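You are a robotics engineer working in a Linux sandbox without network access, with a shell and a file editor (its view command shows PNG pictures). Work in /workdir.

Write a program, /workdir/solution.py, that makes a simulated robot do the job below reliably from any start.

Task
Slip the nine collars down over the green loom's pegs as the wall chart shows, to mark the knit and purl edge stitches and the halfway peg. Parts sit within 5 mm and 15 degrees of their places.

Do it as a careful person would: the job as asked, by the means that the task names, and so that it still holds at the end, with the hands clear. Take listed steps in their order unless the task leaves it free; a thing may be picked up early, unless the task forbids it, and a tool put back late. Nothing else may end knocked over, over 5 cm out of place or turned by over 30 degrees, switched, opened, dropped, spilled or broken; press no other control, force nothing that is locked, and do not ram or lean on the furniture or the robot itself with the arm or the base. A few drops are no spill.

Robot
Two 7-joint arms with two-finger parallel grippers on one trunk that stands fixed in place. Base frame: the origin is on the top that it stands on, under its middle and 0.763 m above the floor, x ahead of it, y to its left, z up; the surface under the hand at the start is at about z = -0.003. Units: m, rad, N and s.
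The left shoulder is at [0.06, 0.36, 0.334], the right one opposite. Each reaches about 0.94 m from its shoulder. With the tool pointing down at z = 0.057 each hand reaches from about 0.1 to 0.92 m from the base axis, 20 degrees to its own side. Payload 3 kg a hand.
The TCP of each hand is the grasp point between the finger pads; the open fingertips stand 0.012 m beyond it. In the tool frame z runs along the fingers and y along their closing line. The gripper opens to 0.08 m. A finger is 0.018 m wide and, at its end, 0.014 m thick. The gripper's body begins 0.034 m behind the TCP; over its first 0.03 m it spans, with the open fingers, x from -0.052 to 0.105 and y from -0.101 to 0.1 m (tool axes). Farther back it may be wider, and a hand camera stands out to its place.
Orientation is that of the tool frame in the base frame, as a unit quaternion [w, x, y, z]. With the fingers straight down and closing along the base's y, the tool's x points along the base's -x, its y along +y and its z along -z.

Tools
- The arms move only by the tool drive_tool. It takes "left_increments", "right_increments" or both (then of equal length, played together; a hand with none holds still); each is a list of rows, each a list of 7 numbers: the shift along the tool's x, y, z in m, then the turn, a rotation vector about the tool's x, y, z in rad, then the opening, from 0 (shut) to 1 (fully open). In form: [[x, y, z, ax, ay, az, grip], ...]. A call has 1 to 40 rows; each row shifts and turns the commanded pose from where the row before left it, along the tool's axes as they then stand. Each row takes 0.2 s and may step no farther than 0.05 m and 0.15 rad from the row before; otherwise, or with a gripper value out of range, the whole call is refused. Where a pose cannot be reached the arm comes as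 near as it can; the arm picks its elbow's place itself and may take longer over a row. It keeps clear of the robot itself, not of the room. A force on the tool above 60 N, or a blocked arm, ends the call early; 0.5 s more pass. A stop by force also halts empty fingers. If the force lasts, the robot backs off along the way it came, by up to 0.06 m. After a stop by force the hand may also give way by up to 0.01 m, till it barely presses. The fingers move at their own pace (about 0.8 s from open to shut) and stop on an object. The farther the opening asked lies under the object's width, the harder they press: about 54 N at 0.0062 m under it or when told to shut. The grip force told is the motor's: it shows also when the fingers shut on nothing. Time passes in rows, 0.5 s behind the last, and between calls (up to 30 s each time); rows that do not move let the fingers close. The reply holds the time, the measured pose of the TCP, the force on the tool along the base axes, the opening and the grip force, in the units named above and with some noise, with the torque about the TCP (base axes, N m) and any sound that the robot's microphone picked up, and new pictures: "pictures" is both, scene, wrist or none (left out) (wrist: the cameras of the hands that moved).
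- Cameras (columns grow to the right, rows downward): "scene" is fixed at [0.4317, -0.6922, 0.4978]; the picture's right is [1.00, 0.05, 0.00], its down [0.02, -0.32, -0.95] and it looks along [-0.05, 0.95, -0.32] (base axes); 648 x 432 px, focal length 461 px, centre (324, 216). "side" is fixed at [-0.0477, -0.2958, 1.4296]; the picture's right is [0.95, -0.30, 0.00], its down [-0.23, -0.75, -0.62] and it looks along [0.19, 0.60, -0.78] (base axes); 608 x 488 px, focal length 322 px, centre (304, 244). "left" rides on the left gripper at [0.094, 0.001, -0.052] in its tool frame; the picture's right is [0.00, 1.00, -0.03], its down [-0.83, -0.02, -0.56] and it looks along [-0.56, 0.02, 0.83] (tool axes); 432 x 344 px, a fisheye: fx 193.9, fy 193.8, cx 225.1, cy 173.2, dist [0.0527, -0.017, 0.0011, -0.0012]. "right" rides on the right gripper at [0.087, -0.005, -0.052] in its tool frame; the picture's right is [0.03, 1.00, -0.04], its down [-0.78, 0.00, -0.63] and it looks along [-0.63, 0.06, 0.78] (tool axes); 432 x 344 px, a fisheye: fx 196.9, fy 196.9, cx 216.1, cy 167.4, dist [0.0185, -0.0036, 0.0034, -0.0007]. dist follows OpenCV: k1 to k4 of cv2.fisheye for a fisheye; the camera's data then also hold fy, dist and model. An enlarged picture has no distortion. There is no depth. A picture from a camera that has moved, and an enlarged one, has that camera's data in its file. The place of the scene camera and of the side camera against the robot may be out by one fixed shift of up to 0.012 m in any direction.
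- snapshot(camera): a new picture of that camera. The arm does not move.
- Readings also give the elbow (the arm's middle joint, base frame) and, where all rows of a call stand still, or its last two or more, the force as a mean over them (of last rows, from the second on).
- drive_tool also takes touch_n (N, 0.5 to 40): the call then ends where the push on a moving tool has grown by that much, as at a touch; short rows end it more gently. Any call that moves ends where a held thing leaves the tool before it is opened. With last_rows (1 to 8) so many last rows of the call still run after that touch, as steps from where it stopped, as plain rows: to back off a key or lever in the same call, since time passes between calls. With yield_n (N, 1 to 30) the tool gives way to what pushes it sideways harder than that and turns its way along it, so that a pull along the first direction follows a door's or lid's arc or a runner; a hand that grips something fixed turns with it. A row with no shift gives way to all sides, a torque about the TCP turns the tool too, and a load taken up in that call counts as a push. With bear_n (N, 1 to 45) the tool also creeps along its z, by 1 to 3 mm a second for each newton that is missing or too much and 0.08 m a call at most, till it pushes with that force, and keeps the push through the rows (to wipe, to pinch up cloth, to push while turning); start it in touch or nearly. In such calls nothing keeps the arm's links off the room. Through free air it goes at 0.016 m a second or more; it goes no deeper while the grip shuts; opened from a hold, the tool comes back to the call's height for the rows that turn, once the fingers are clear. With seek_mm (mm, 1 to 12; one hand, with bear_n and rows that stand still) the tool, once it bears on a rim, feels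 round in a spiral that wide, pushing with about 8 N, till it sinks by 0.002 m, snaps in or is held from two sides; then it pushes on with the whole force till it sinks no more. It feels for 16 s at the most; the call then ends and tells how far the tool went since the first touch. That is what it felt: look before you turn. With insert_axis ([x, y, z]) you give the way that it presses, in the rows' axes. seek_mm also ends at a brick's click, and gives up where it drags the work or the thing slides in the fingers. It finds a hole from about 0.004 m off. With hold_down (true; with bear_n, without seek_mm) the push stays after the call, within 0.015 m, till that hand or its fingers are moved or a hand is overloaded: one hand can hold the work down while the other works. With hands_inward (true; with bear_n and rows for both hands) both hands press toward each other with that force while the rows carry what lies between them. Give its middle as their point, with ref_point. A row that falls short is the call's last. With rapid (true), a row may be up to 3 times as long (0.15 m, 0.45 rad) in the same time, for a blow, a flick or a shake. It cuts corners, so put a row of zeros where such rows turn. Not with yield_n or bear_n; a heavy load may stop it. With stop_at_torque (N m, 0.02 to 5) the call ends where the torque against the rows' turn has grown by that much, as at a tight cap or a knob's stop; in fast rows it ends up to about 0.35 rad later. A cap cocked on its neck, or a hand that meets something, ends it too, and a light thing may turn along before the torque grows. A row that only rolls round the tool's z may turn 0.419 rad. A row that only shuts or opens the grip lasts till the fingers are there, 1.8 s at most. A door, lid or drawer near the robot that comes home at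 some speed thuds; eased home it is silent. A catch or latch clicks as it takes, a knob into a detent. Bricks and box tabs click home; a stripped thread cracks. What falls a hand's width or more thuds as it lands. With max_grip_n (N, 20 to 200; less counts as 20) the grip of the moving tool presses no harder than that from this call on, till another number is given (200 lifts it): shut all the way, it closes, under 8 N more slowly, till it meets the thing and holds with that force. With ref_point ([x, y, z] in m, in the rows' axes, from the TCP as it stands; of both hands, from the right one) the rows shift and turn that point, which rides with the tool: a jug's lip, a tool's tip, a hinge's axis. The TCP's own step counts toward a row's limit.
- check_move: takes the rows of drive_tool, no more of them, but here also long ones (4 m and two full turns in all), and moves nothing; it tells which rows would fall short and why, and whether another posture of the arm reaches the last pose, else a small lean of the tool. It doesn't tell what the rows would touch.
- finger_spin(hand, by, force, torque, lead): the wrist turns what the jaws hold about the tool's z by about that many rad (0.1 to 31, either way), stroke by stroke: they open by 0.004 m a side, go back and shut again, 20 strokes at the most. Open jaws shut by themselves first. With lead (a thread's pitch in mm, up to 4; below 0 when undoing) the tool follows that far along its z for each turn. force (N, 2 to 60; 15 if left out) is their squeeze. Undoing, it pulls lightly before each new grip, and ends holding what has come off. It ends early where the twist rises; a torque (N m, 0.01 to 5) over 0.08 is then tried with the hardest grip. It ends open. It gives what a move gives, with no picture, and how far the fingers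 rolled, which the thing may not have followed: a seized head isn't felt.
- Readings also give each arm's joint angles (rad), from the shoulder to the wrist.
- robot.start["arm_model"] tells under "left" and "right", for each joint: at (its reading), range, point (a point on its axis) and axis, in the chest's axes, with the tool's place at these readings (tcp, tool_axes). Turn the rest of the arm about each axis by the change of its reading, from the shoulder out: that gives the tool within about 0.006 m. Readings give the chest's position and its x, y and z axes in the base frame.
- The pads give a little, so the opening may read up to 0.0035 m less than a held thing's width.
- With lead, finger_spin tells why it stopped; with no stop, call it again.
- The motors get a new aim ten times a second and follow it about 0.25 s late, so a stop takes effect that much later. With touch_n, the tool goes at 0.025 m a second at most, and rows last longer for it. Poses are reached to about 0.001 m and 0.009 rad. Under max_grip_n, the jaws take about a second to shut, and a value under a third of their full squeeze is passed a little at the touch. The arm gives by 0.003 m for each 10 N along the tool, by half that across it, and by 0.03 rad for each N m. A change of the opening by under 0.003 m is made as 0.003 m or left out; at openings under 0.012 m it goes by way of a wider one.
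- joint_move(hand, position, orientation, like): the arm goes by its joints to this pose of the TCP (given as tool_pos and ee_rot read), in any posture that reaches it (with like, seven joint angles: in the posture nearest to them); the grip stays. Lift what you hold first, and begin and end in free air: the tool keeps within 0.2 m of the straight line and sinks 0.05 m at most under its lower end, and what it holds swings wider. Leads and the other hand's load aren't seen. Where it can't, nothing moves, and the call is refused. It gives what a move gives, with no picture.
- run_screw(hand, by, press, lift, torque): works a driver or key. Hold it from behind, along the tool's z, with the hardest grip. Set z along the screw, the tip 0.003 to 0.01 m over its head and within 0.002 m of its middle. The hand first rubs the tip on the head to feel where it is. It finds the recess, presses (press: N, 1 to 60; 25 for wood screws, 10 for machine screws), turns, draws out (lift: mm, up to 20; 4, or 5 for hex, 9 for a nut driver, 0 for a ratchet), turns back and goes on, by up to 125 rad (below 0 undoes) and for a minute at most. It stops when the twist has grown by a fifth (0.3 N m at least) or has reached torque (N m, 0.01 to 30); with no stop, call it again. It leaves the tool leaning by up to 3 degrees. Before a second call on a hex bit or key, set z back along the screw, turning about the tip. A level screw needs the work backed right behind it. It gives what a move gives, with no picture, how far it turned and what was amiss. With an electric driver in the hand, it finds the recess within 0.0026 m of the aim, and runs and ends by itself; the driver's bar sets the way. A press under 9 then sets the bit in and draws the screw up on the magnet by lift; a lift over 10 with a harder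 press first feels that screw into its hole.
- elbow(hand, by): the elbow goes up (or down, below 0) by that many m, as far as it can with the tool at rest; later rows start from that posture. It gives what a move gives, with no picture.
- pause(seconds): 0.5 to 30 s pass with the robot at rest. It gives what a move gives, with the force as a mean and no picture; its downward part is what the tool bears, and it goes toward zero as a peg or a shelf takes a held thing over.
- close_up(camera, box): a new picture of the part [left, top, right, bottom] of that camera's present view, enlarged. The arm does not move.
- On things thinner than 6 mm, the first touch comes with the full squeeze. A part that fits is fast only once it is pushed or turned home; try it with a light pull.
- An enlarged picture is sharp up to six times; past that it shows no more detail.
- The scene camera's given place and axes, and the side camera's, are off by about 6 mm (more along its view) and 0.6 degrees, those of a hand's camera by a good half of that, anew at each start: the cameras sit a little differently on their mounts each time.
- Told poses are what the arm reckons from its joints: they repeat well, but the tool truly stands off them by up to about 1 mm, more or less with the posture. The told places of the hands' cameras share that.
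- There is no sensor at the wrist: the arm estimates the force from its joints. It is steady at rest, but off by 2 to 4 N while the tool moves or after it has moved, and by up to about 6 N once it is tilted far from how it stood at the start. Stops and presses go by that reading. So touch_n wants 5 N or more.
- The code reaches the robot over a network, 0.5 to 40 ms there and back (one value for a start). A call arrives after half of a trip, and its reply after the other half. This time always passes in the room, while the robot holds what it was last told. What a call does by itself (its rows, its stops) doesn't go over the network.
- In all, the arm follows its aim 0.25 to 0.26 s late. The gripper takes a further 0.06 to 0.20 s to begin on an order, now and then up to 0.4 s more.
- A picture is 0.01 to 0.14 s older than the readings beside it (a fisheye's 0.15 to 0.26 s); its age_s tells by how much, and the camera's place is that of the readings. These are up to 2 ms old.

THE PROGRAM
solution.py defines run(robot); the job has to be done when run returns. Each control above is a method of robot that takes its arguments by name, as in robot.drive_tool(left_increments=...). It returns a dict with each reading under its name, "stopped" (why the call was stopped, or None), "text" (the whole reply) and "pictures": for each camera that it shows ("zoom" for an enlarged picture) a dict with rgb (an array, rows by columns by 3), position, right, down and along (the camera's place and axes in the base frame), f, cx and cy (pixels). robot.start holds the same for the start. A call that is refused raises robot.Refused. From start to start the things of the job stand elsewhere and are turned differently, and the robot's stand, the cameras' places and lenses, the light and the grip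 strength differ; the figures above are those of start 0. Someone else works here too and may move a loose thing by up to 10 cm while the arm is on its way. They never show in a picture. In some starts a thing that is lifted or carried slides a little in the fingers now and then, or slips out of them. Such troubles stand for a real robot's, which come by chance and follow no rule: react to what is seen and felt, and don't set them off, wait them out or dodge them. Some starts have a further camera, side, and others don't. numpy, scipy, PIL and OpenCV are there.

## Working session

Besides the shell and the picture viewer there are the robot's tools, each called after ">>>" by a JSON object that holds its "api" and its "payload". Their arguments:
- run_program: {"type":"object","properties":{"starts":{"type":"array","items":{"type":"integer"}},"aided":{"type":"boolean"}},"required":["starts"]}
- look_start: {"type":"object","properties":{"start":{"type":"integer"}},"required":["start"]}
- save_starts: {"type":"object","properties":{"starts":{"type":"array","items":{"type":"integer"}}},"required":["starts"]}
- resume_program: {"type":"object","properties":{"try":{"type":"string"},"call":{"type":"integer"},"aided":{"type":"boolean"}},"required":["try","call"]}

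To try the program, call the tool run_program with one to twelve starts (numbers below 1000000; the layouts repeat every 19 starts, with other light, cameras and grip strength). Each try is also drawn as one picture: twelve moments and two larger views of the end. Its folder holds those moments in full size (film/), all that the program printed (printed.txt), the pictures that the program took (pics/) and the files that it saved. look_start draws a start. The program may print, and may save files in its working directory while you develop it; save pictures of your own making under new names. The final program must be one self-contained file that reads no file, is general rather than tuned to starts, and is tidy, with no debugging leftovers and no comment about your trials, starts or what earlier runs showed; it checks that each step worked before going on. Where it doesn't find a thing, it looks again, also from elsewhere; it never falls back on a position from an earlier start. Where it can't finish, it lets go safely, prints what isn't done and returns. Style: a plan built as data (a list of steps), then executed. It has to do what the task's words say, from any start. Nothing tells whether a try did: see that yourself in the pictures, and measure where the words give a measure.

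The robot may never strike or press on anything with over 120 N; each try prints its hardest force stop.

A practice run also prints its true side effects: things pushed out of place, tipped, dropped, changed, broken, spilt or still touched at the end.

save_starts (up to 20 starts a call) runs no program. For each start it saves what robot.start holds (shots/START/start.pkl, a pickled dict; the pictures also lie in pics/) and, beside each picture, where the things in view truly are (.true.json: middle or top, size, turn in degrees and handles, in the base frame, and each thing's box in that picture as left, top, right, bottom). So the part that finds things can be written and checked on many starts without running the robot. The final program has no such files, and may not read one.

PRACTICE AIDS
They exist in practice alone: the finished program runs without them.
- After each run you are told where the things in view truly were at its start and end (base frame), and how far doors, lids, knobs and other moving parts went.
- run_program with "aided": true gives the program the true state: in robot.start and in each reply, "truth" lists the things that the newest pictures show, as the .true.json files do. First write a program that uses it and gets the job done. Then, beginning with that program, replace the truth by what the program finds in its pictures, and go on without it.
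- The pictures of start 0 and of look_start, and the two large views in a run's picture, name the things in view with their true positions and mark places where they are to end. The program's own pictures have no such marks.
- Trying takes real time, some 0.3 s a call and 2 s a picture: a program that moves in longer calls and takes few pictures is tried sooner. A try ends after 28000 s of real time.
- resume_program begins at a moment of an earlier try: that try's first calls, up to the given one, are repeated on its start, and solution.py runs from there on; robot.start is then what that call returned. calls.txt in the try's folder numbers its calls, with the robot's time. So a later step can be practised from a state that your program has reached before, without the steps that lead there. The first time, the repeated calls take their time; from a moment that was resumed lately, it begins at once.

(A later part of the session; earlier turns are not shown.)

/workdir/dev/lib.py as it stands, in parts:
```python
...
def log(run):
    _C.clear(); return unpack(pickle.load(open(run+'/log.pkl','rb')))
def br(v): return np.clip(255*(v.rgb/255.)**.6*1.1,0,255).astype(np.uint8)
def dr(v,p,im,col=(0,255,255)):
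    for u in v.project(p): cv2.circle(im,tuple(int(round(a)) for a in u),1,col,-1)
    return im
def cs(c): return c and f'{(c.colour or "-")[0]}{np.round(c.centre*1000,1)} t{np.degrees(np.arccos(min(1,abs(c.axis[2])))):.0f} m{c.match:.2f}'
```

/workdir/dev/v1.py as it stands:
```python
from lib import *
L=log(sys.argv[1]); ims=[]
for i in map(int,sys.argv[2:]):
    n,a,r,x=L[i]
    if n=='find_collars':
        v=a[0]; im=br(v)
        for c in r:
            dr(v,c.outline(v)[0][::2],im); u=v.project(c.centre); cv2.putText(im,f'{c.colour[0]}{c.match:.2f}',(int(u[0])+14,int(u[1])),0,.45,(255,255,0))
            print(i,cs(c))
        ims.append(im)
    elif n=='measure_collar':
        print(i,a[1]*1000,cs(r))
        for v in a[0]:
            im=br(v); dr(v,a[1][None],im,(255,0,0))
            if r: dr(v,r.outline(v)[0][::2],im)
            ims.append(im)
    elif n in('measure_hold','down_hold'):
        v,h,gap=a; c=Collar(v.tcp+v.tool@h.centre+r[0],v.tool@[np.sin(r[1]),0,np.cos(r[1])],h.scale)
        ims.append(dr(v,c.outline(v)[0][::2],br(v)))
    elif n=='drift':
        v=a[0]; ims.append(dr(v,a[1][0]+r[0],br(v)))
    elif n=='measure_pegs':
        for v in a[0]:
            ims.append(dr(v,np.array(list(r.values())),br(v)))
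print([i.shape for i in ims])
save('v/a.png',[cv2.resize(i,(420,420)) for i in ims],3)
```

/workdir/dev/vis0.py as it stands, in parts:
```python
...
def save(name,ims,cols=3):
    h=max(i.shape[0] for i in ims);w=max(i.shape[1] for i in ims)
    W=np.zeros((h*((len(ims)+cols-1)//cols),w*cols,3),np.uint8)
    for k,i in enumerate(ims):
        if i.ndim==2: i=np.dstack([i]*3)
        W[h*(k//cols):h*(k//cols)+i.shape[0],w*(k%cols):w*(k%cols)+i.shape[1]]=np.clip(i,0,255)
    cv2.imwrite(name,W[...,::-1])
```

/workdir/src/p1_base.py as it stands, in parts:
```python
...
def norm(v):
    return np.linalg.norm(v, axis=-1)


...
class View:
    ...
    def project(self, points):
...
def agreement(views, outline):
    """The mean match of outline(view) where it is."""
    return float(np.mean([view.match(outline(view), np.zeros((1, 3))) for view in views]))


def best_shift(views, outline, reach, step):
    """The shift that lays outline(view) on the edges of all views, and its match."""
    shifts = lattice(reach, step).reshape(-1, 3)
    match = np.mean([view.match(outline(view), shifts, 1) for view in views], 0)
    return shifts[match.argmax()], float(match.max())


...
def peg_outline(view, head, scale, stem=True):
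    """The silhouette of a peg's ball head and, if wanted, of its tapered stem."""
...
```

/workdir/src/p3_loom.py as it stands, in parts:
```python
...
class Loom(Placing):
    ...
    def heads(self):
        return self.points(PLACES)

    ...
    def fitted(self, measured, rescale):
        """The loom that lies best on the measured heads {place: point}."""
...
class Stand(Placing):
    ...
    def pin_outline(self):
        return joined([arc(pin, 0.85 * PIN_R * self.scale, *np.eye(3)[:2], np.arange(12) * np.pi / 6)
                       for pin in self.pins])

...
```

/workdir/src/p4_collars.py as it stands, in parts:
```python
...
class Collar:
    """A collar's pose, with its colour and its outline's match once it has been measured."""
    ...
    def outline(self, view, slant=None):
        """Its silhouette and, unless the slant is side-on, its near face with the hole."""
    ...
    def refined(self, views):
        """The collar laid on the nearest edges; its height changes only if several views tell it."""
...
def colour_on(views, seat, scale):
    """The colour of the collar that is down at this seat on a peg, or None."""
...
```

```bash
cd /workdir && python3 dev/show.py runs/016_start9 | grep -v -E "drift|hold|slip_on|grip " | cut -c1-420 | awk '$1>100' | grep -B4 -A3 -E "STOP|FAILED"; python3 dev/show.py runs/016_start4 | grep -B6 STOP | cut -c1-420
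```

```text
113   lower [ 0.23 -0.54  0.01] (0.0171, 0.1, 189.2) 1.23 0.0
120   lower [-0.45  0.15  0.01] (0.0118, 1.6, 198.4) 1.47 0.0
123 pegs missing [0] [-1.06 -0.1   0.04] pwp-----
144 close w[251.2 105.9   7.7] t2 m0.58 [ 7.15  2.66 11.14]
146 pick FAILED the fingers met something beside the collar
148   lower [ 0.52 -0.02  9.92] (0.0168, 0.1, 215.6) 1.18 0.0
149 STOP right [0.25 0.11 0.02] (np.float64(1.181706184265864), 0.0) [0.25 0.11 0.03] stopped in row 3 (right hand): the force on the tool changed by as much as was asked; the  ['right_joint angles: [0.686, 0.545, 0.414, 2.316, -0.581, 0.377, 0.41]']
150 survey []
152 pegs missing [] [1.9  0.   0.39] 
153 pegs missing [0, 5] [ 0.85 -1.51  0.46] 
--
287 close None None
290 close None None
292 close None None
293 found w0.50 w0.62 p0.51 p0.45 p0.56
294 STOP right [0.08 0.23 0.13] (np.float64(1.2720486016840582), 0.3) [0.21 0.23 0.13] the arm fell short ['right_joint angles: [0.435, 1.054, 1.152, 1.663, -0.878, 1.415, 0.559]', 'right hand out of reach, approached as far as the arm can: row 10 (row 10: the arm would meet the other arm; short by 0.016 m and 0.0 rad)']
295 survey FAILED it is unclear which end of the loom bears the arrow
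297 pegs missing [69] [1.98 0.54 0.77] 
298 pegs missing [0] [ 1.65 -0.9   1.27] 
299 survey []
--
306 found w0.93 w0.60 w0.40 p0.36L
307 found w0.93 w0.90 p0.85 o0.83 w0.80 w0.60L p0.36 w0.66L
312 close w[208.4 159.7   8. ] t3 m0.67 [ 5.2  -0.08 12.16]
314 pegs missing [0] [-0.22  0.19  0.61] pwpwpwp-
323 pick FAILED the fingers met something beside the collar
325   lower [-0.17  0.25  9.65] (0.0163, 0.0, 512.2) 1.29 0.0
326 STOP right [0.21 0.16 0.02] (np.float64(1.2929920321190214), 0.0) [0.21 0.16 0.03] stopped in row 3 (right hand): the force on the tool changed by as much as was asked; the  ['right_joint angles: [0.525, 0.731, 0.702, 2.15, -0.899, 0.586, 0.606]']
327 survey []
329 pegs missing [] [ 2.12  0.94 -0.2 ] 
330 pegs missing [136, 0] [ 0.94 -1.05  0.09] 
--
333 found o0.85 w0.52 w0.33
334 found w0.95 o0.86 p0.53 w0.59 w0.55 p0.53L w0.37L w0.34
339 close w[208.1 159.9   8.3] t2 m0.73 [ 0.29 -0.29 -0.41]
341 pegs missing [136, 0] [ 0.2   0.36 -1.06] pwpwpwp-
350 pick FAILED the collar has moved between the fingers
352   lower [ 0.18 -0.38 -0.19] (0.0163, 0.0, 569.0) 0.49 0.0
355 set_down [0.0, 'right']
356   lower [-0.2  -0.54 -0.2 ] (0.0117, 0.0, 578.6) 0.76 0.0
358 survey FAILED the arm fell short
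360 pegs missing [] [2.37 0.16 1.13] 
361 pegs missing [0, 5] [ 1.77 -1.02  1.21] 
363 STOP right [0.17 0.27 0.13] (np.float64(2.019358823124779), 0.3) [0.25 0.24 0.11] the arm fell short ['right_joint angles: [0.592, 0.859, 0.862, 1.674, -0.82, 1.197, -0.206]', 'right hand out of reach, approached as far as the arm can: row 4 (row 4: the arm would meet the other arm; short by 0.025 m and 0.087 rad)']
364 survey []
366 pegs missing [] [ 4.11  0.96 -0.6 ] 
367 pegs missing [136, 0, 5] [ 3.57 -0.97 -0.19] 
--
372 found o0.78 w0.84L
373 found w0.92L p0.52 w0.53 w0.62L
375 close o[194.9 114.7   7.7] t3 m0.75 [ 2.08  3.68 11.93]
377 pegs missing [] [-0.58 -0.11  0.86] -
379 pick FAILED the collar does not show between the fingers
381   lower [-0.61 -2.57 -0.86] (0.0166, 0.1, 671.7) 1.29 0.0
384 set_down [0.0, 'right']
385   lower [ 0.26 -1.8  -0.81] (0.0108, 0.0, 681.5) 1.41 0.0
387 survey FAILED it is unclear which end of the loom bears the arrow
389 pegs missing [69] [2.65 0.38 0.19] 
390 pegs missing [0] [ 1.5  -1.61  0.22] 
391 survey []
182   drift [-0.01 -0.2  -0.01] 0.63
183   drift [0.01 0.1  0.01] 0.95
184   lower [ 0.52 -0.02  0.19] (0.012, 5.6, 235.4) -1.08 0.0
185   down_hold [0.44 0.36 0.29] 0.1 0.73
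187 pegs missing [134, 137, 0] [ 0.37 -0.21  0.76] -wpwpw--
196 found w0.54 p0.54 w0.47 p0.60L w0.44
197 STOP left [ 0.   -0.01  0.13] (np.float64(-1.9552391057040328), 0.3) [ 0.11 -0.01  0.13] the arm fell short ['left_joint angles: [0.681, 0.023, 0.798, 2.62, -0.22, 0.785, -0.291]', "left hand out of reach, approached as far as the arm can: row 18 (row 18: the arm would meet the robot's body; short by 0.023 m and 0.0 rad)"]
```

```bash
cd /workdir && cat > dev/s1.py <<'E'
from lib import *
ims=[]
for run in sys.argv[1:]:
  L=log(run)
  for i,(n,a,r,x) in enumerate(L):
    if n=='find_stand' and r:
        fc=[e for e in L[i+1:i+3] if e[0]=='find_collars']
        if len(fc)<2: continue
        vs=[e[1][0] for e in fc]; q=r.refined(vs)
        print(run[-3:],i,r.centre*1000,round(np.degrees(r.yaw),1),'->',q.centre*1000,round(np.degrees(q.yaw),1),round(agreement(vs,lambda v:q.outline()),2),round(agreement(vs,lambda v:q.pin_outline()),2))
        if len(ims)<9:
            im=dr(a[0],r.outline()[0][::4],br(a[0])); ims.append(cv2.resize(im,(420,420)))
            for v in vs: ims.append(cv2.resize(dr(v,q.pins,dr(v,q.outline()[0],br(v)),(255,0,0)),(420,420)))
save('v/a.png',ims,3)
E
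python3 dev/s1.py runs/016_start9 runs/016_start14 runs/016_start4 runs/016_start10
```

```text
rt9 5 [219.45 124.9    3.67] -76.1 -> [219.55 125.07   3.67] -76.8 0.58 0.65
rt9 92 [ -53.95 -175.86    4.1 ] -87.9 -> [ -54.82 -166.13    4.1 ] 92.6 0.17 0.03
rt9 154 [224.44 125.98   3.82] -74.0 -> [223.19 125.79   3.82] -74.8 0.6 0.76
rt9 303 [ -53.11 -178.2     3.31] -89.0 -> [ -52.88 -179.79    3.31] -89.0 -0.0 0.0
rt9 331 [224.17 126.58   3.78] -74.7 -> [223.7  126.17   3.78] -74.8 0.62 0.73
rt9 368 [ -52.97 -177.87    3.02] -89.0 -> [ -54.27 -181.88    3.02] -89.2 0.0 0.0
rt9 395 [222.95 126.15   3.57] -74.8 -> [222.88 126.11   3.57] -75.0 0.6 0.68
t14 6 [292.34 186.61   9.38] -99.5 -> [291.33 186.99   9.38] -100.4 0.77 0.88
t14 92 [292.36 185.63   9.65] -99.8 -> [292.05 186.98   9.65] -100.3 0.7 0.81
t14 125 [293.49 187.42   9.48] -99.9 -> [291.45 186.71   9.48] -100.2 0.73 0.81
t14 222 [291.35 185.11   9.61] -99.7 -> [290.8  186.41   9.61] -100.4 0.63 0.67
t14 302 [293.55 187.17   9.98] -99.9 -> [291.74 187.16   9.98] -100.6 0.76 0.82
t14 334 [293.01 186.59   9.53] -100.0 -> [292.23 187.06   9.53] -100.6 0.7 0.79
t14 463 [293.06 185.49   9.78] -99.8 -> [291.7  186.41   9.78] -100.6 0.72 0.84
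t14 542 [294.19 187.13   9.67] -100.0 -> [292.56 187.49   9.67] -100.5 0.78 0.79
t14 605 [293.07 186.84   9.62] -99.8 -> [291.43 186.86   9.62] -100.7 0.62 0.64
rt4 5 [188.84 -28.06   7.39] -84.3 -> [187.52 -27.86   7.39] -84.4 0.59 0.57
rt4 202 [187.48 -29.67   6.97] -83.8 -> [186.82 -28.88   6.97] -84.5 0.68 0.8
t10 5 [261.19 -90.47   8.39] -83.3 -> [259.26 -94.39   8.39] -83.4 0.6 0.71
```

View /workdir/v/a.png

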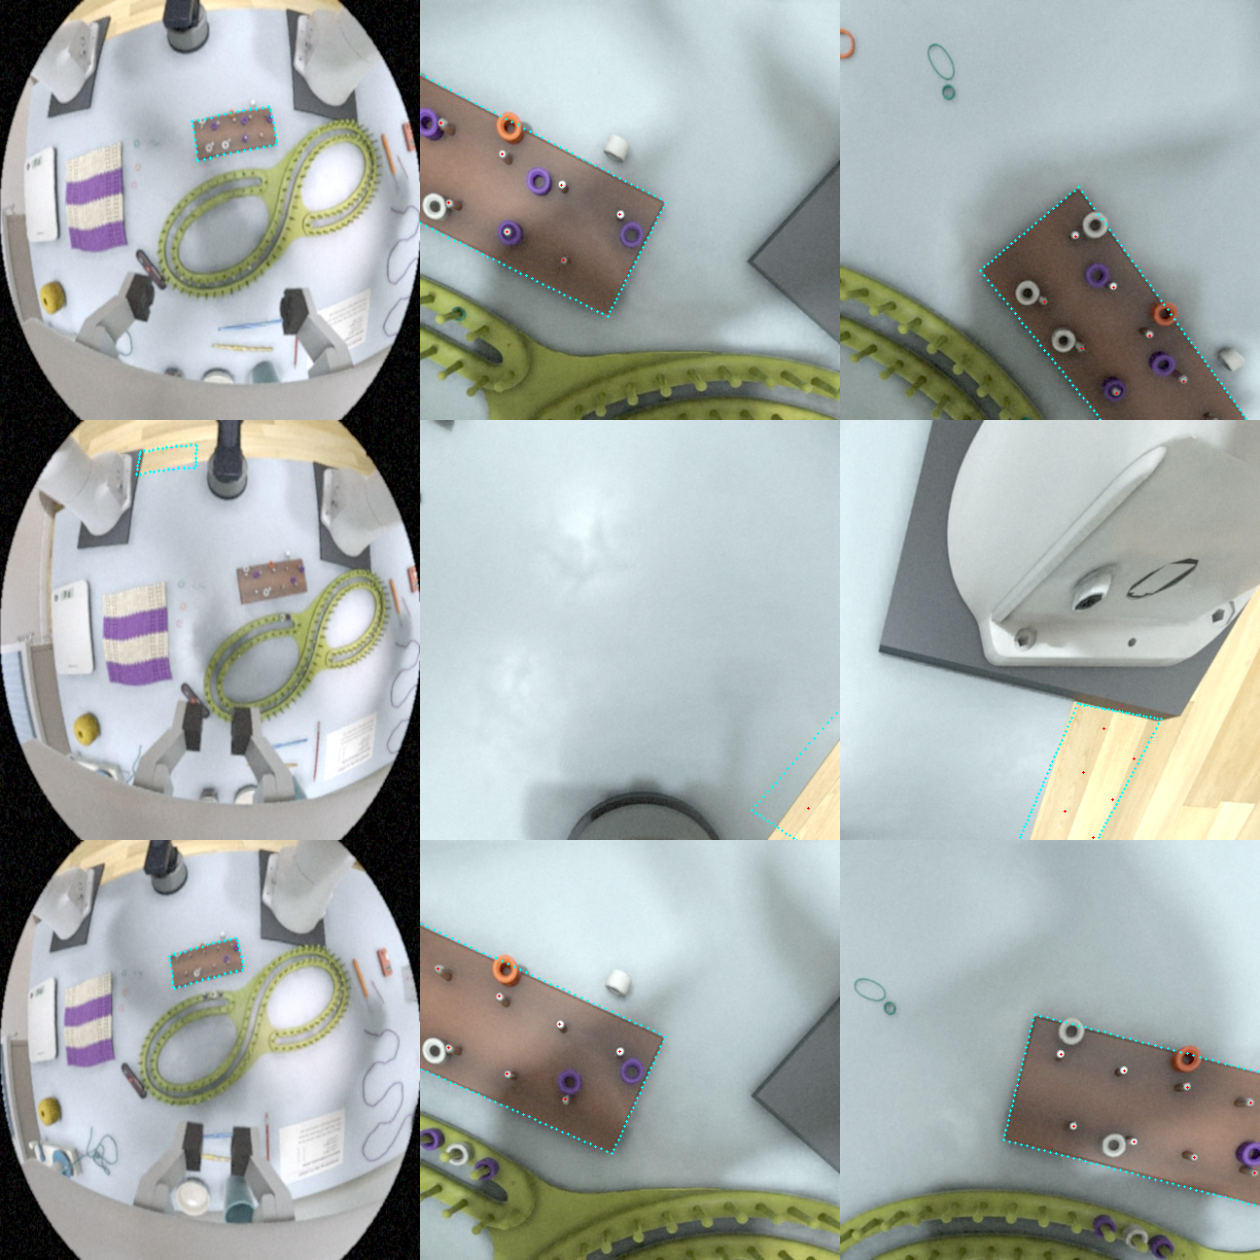

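```bash
cd /workdir && cat > dev/s2.py <<'E'
from lib import *
ims=[]
for run in sys.argv[1:]:
  L=log(run); out={0:[],69:[]}
  for i,(n,a,r,x) in enumerate(L):
    if n=='measure_pegs' and len(r)>=8:
        vs,loom,places,reach=a; f=loom.fitted(r,False); e=places[6]; sc=loom.scale
        shift,m=best_shift(vs,lambda v:peg_outline(v,f.heads[e],sc),[1.2*MM,1.2*MM,.9*MM],.3*MM)
        each=[agreement([v],lambda v:peg_outline(v,f.heads[e]+shift,sc)) for v in vs]
        out[e].append(f'{m:.2f}')
        if e==69 and e not in r:
            print(run,i,m,each,shift*1000)
            for v in vs: ims.append(cv2.resize(dr(v,f.heads[e][None],dr(v,np.array(list(r.values())),br(v)),(255,0,0)),(420,420)))
  print(run,0,*sorted(out[0])[-8:]); print(run,69,*sorted(out[69])[:8])
save('v/a.png',ims,3)
E
python3 dev/s2.py runs/016_start9 runs/016_start14 runs/016_start4 runs/016_start10
```

```text
runs/016_start9 297 0.5047892928123474 [0.3894583284854889, 0.5573899149894714] [ 0.3 -0.6 -0.6]
runs/016_start9 389 0.4822738766670227 [0.36049067974090576, 0.5855698585510254] [ 0.  -0.9  0. ]
runs/016_start9 0 0.16 0.17 0.18 0.18 0.19 0.20 0.23 0.24
runs/016_start9 69 0.48 0.50 0.50 0.52 0.55 0.73 0.93 0.93
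runs/016_start14 216 0.666785717010498 [0.36679571866989136, 0.9489138722419739] [-0.9 -0.3  0.6]
runs/016_start14 0 0.17 0.17 0.18 0.20 0.21 0.21 0.21 0.35
runs/016_start14 69 0.66 0.67 0.69 0.74 0.86 0.91 0.91 0.92
runs/016_start4 0 0.19 0.19 0.20 0.21 0.21 0.23 0.23 0.25
runs/016_start4 69 0.64 0.66 0.85 0.90 0.92
runs/016_start10 0 0.18 0.18 0.18 0.19 0.19 0.19 0.21 0.21
runs/016_start10 69 0.59 0.64 0.68 0.79 0.84
```

View /workdir/v/a.png

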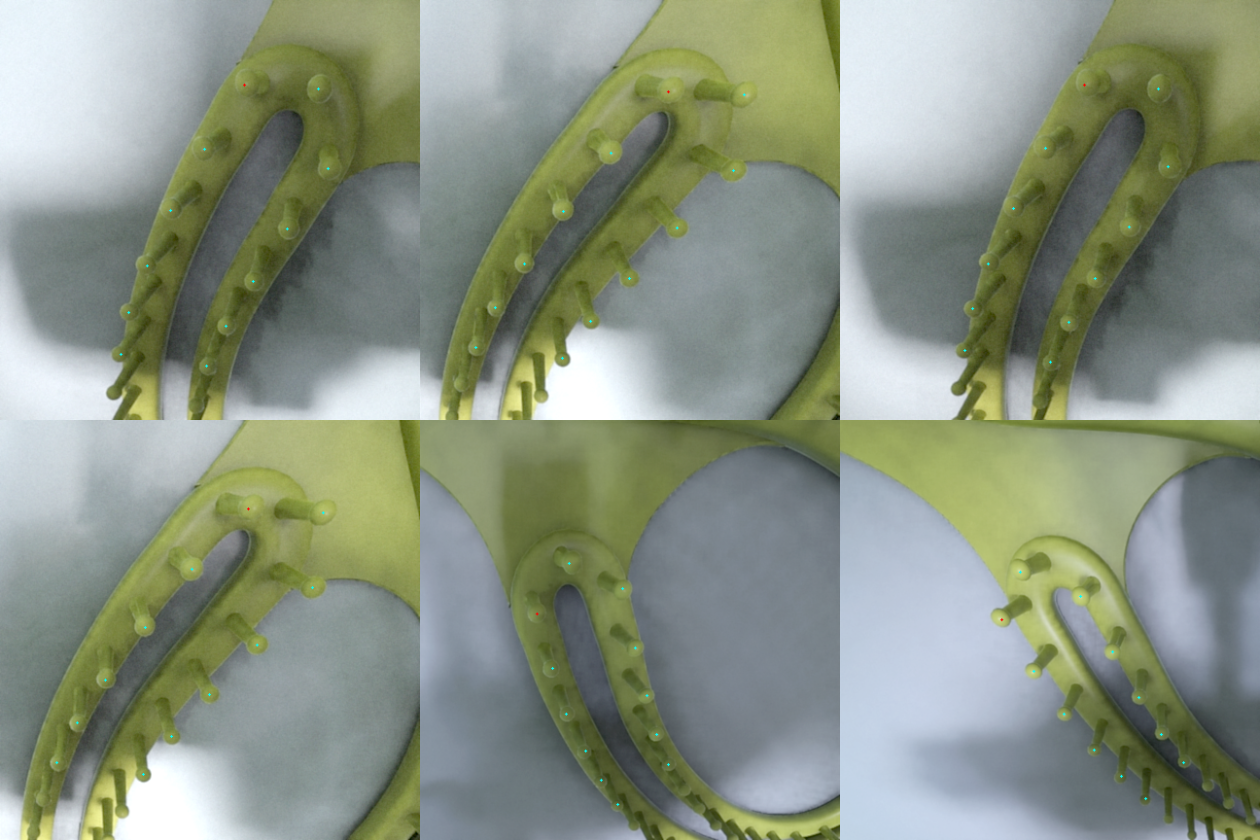

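```bash
cd /workdir && cat > dev/s3.py <<'E'
from lib import *
ims=[]; pos=[];neg=[]
for run in sys.argv[1:]:
  L=log(run); placed=set(); loom=None
  for i,(n,a,r,x) in enumerate(L):
    if n=='slip_on' and not isinstance(r,str): placed.add(a[1])
    if n=='measure_pegs': loom=a[1]
    if n=='colour_on':
        vs,seat,sc=a; peg=int(norm((loom.heads-seat)[:,:2]).argmin())
        if 'start14' in run and '016' in run and peg==1 and i>420: continue
        shift,m0=best_shift(vs, Collar(seat + MM * UP, UP, sc).outline,[1.6 * MM, 1.6 * MM, 3.2 * MM], 0.4 * MM)
        c=Collar(seat + MM * UP + shift, UP, sc).refined(vs); r=colour_on(*a)
        (pos if peg in placed else neg).append((c.match,m0,c.colour or '-'))
        if (peg in placed and r!=COLOURS[CHART[peg]]) or (peg not in placed and r):
            print(run[-3:],i,peg,peg in placed,cs(c),(c.centre-seat)*1000,round(m0,2))
            for v in vs:
                im=dr(v,c.outline(v)[0][::3],br(v)); u=v.project(seat)
                ims.append(cv2.resize(cv2.getRectSubPix(im,(90,90),tuple(map(float,u))),(180,180)))
print(len(pos),sorted(round(p[0],2) for p in pos)[:30]); print(len(neg),[(round(p[0],2),p[2][0]) for p in sorted(neg)[-20:]]); print([(round(p[0],2),p[2][0]) for p in neg if p[2]!='-'])
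if ims: save('v/a.png',ims[:24],6)
E
python3 dev/s3.py runs/016_start9 runs/016_start14 runs/016_start4 runs/016_start10
```

```text
t14 137 1 True p[373.  200.6  11.9] t1 m0.29 [ 0.95  0.05 -0.35] 0.63
t14 158 1 True p[373.3 200.7  11.8] t1 m0.27 [ 0.71 -0.17 -0.24] 0.59
t14 160 3 True p[365.7 168.7  12.4] t2 m0.21 [ 0.51 -0.28  0.3 ] 0.61
t14 269 3 True p[364.2 168.5  12.4] t7 m0.28 [ 0.28 -0.58 -0.14] 0.6
t14 345 1 True p[372.3 202.3  12.3] t8 m0.29 [0.23 0.36 0.2 ] 0.59
t14 369 3 True p[364.8 168.5  12.5] t9 m0.27 [ 0.51 -0.1   0.25] 0.62
t14 410 3 True p[363.5 169.   12.2] t8 m0.29 [ 0.48 -0.01 -0.27] 0.65
t14 523 3 True p[365.2 168.3  11.8] t2 m0.24 [ 0.61 -0.27 -0.13] 0.65
t14 527 136 True p[400.7 207.2  12.2] t3 m0.28 [0.91 0.32 0.27] 0.65
rt4 136 1 True p[259.3  23.8   9. ] t3 m0.30 [ 0.08 -0.29 -0.22] 0.65
rt4 188 1 True p[259.9  23.8   9.6] t4 m0.30 [ 0.29 -0.35 -0.16] 0.66
rt4 237 136 True p[287.8  39.6   9.6] t0 m0.28 [ 0.3   0.47 -0.23] 0.67
rt4 240 1 True p[260.   23.9   9.7] t2 m0.29 [ 0.48 -0.27  0.16] 0.65
t10 243 69 True o[409.5  87.8  12.1] t1 m0.26 [ 0.25 -0.3   1.11] 0.63
221 [0.21, 0.24, 0.26, 0.27, 0.27, 0.28, 0.28, 0.28, 0.29, 0.29, 0.29, 0.29, 0.3, 0.3, 0.3, 0.3, 0.3, 0.31, 0.31, 0.31, 0.32, 0.32, 0.32, 0.33, 0.33, 0.33, 0.33, 0.33, 0.33, 0.33]
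201 [(0.09, '-'), (0.1, '-'), (0.1, '-'), (0.1, '-'), (0.1, '-'), (0.1, '-'), (0.11, '-'), (0.11, '-'), (0.12, '-'), (0.13, '-'), (0.13, '-'), (0.14, '-'), (0.16, '-'), (0.16, '-'), (0.18, '-'), (0.18, '-'), (0.2, '-'), (0.23, '-'), (0.25, '-'), (0.27, '-')]
[]
```

```bash
cd /workdir && python3 dev/show.py runs/016_start4 | grep -E "found|close|survey|set_down" | cut -c1-200;  python3 dev/show.py runs/016_start10 | grep -E "found|close|survey|set_down|merit" | cut -c1-200; sed -i 's/(420,420)) for i in ims\],3)/(432,432)) for i in ims],3)/' dev/v1.py; python3 dev/v1.py runs/016_start4 6 7 196 > /dev/null
```

```text
0 survey []
6 found w0.94 w0.91 w0.96 p0.56 p0.58 w0.42L
7 found p0.76L w0.96 w0.96 p0.80L p0.60 p0.87 o0.90 w0.62L w0.38L
12 close p[202.6  -9.9  10.7] t1 m0.76 [-0.05  0.05 -1.05]
51 close w[196.4  37.8  11.2] t3 m0.69 [-0.28 -0.41 -0.51]
77 close None None
80 close p[ 132.9 -111.9   -0.5] t89 m0.64 [-0.44 -0.39 -2.04]
86 set_down [0.84, 'left']
89 found o0.85 p0.71 w0.56L
92 close p[ 241.4 -162.2   -1.3] t3 m0.71 [0.42 0.21 0.06]
121 close w[167.4   3.3  10.9] t3 m0.90 [-0.39 -0.51 -1.07]
145 close p[141.5 -29.7  -1.6] t3 m0.74 [-0.68  1.22 -2.32]
173 close w[170.6 -30.1  11.3] t3 m0.89 [-0.21 -1.03 -1.69]
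196 found w0.54 p0.54 w0.47 p0.60L w0.44
198 survey []
203 found w0.44 p0.33L w0.33 w0.33L
204 found w0.95 p0.61 o0.91 w0.54 p0.43L w0.52
205 found w0.77 p0.82
207 close p[188.1 -56.   11. ] t3 m0.77 [ 0.16 -0.47 -0.26]
252 close None None
256 close w[163.  -62.9  11. ] t3 m0.77 [ 0.52 -0.36 -1.1 ]
280 close o[210.  -87.2  10.8] t3 m0.71 [ 0.22  0.06 -0.5 ]
0 survey []
6 found w0.84 p0.89 p0.85 p0.88
7 found w0.96 p0.90 p0.86 w0.95 o0.88 w0.84 w0.39L
12 close p[247.8 -23.   12.6] t3 m0.69 [-0.51  0.33 -0.57]
23 pick merit 3.8
49 close w[ 217.2 -175.3   -0.6] t3 m0.75 [-0.13  0.51 -1.97]
51 pick merit 3.8
75 close p[254.9 -90.2  12.3] t3 m0.67 [-0.22  0.29 -0.45]
77 pick merit 2.1
102 close w[247.2 -58.9  12.7] t2 m0.73 [-0.06  0.63 -0.3 ]
104 pick merit 3.0
127 close p[275.3 -54.8  12.9] t2 m0.72 [-0.37  0.66 -0.11]
129 pick merit 4.0
153 close w[ 279.7 -123.8   12.4] t3 m0.80 [ 0.26 -0.13 -0.86]
155 pick merit 2.7
177 close p[ 253.9 -138.3   12.2] t3 m0.61 [ 0.08 -0.34 -1.36]
179 pick merit 3.6
202 close w[ 263.1 -168.7   12.7] t3 m0.75 [ 0.09  0.21 -0.46]
204 pick merit 3.1
226 close o[ 284.6 -153.5   12.9] t2 m0.60 [0.03 0.14 0.23]
230 pick merit -0.1
```

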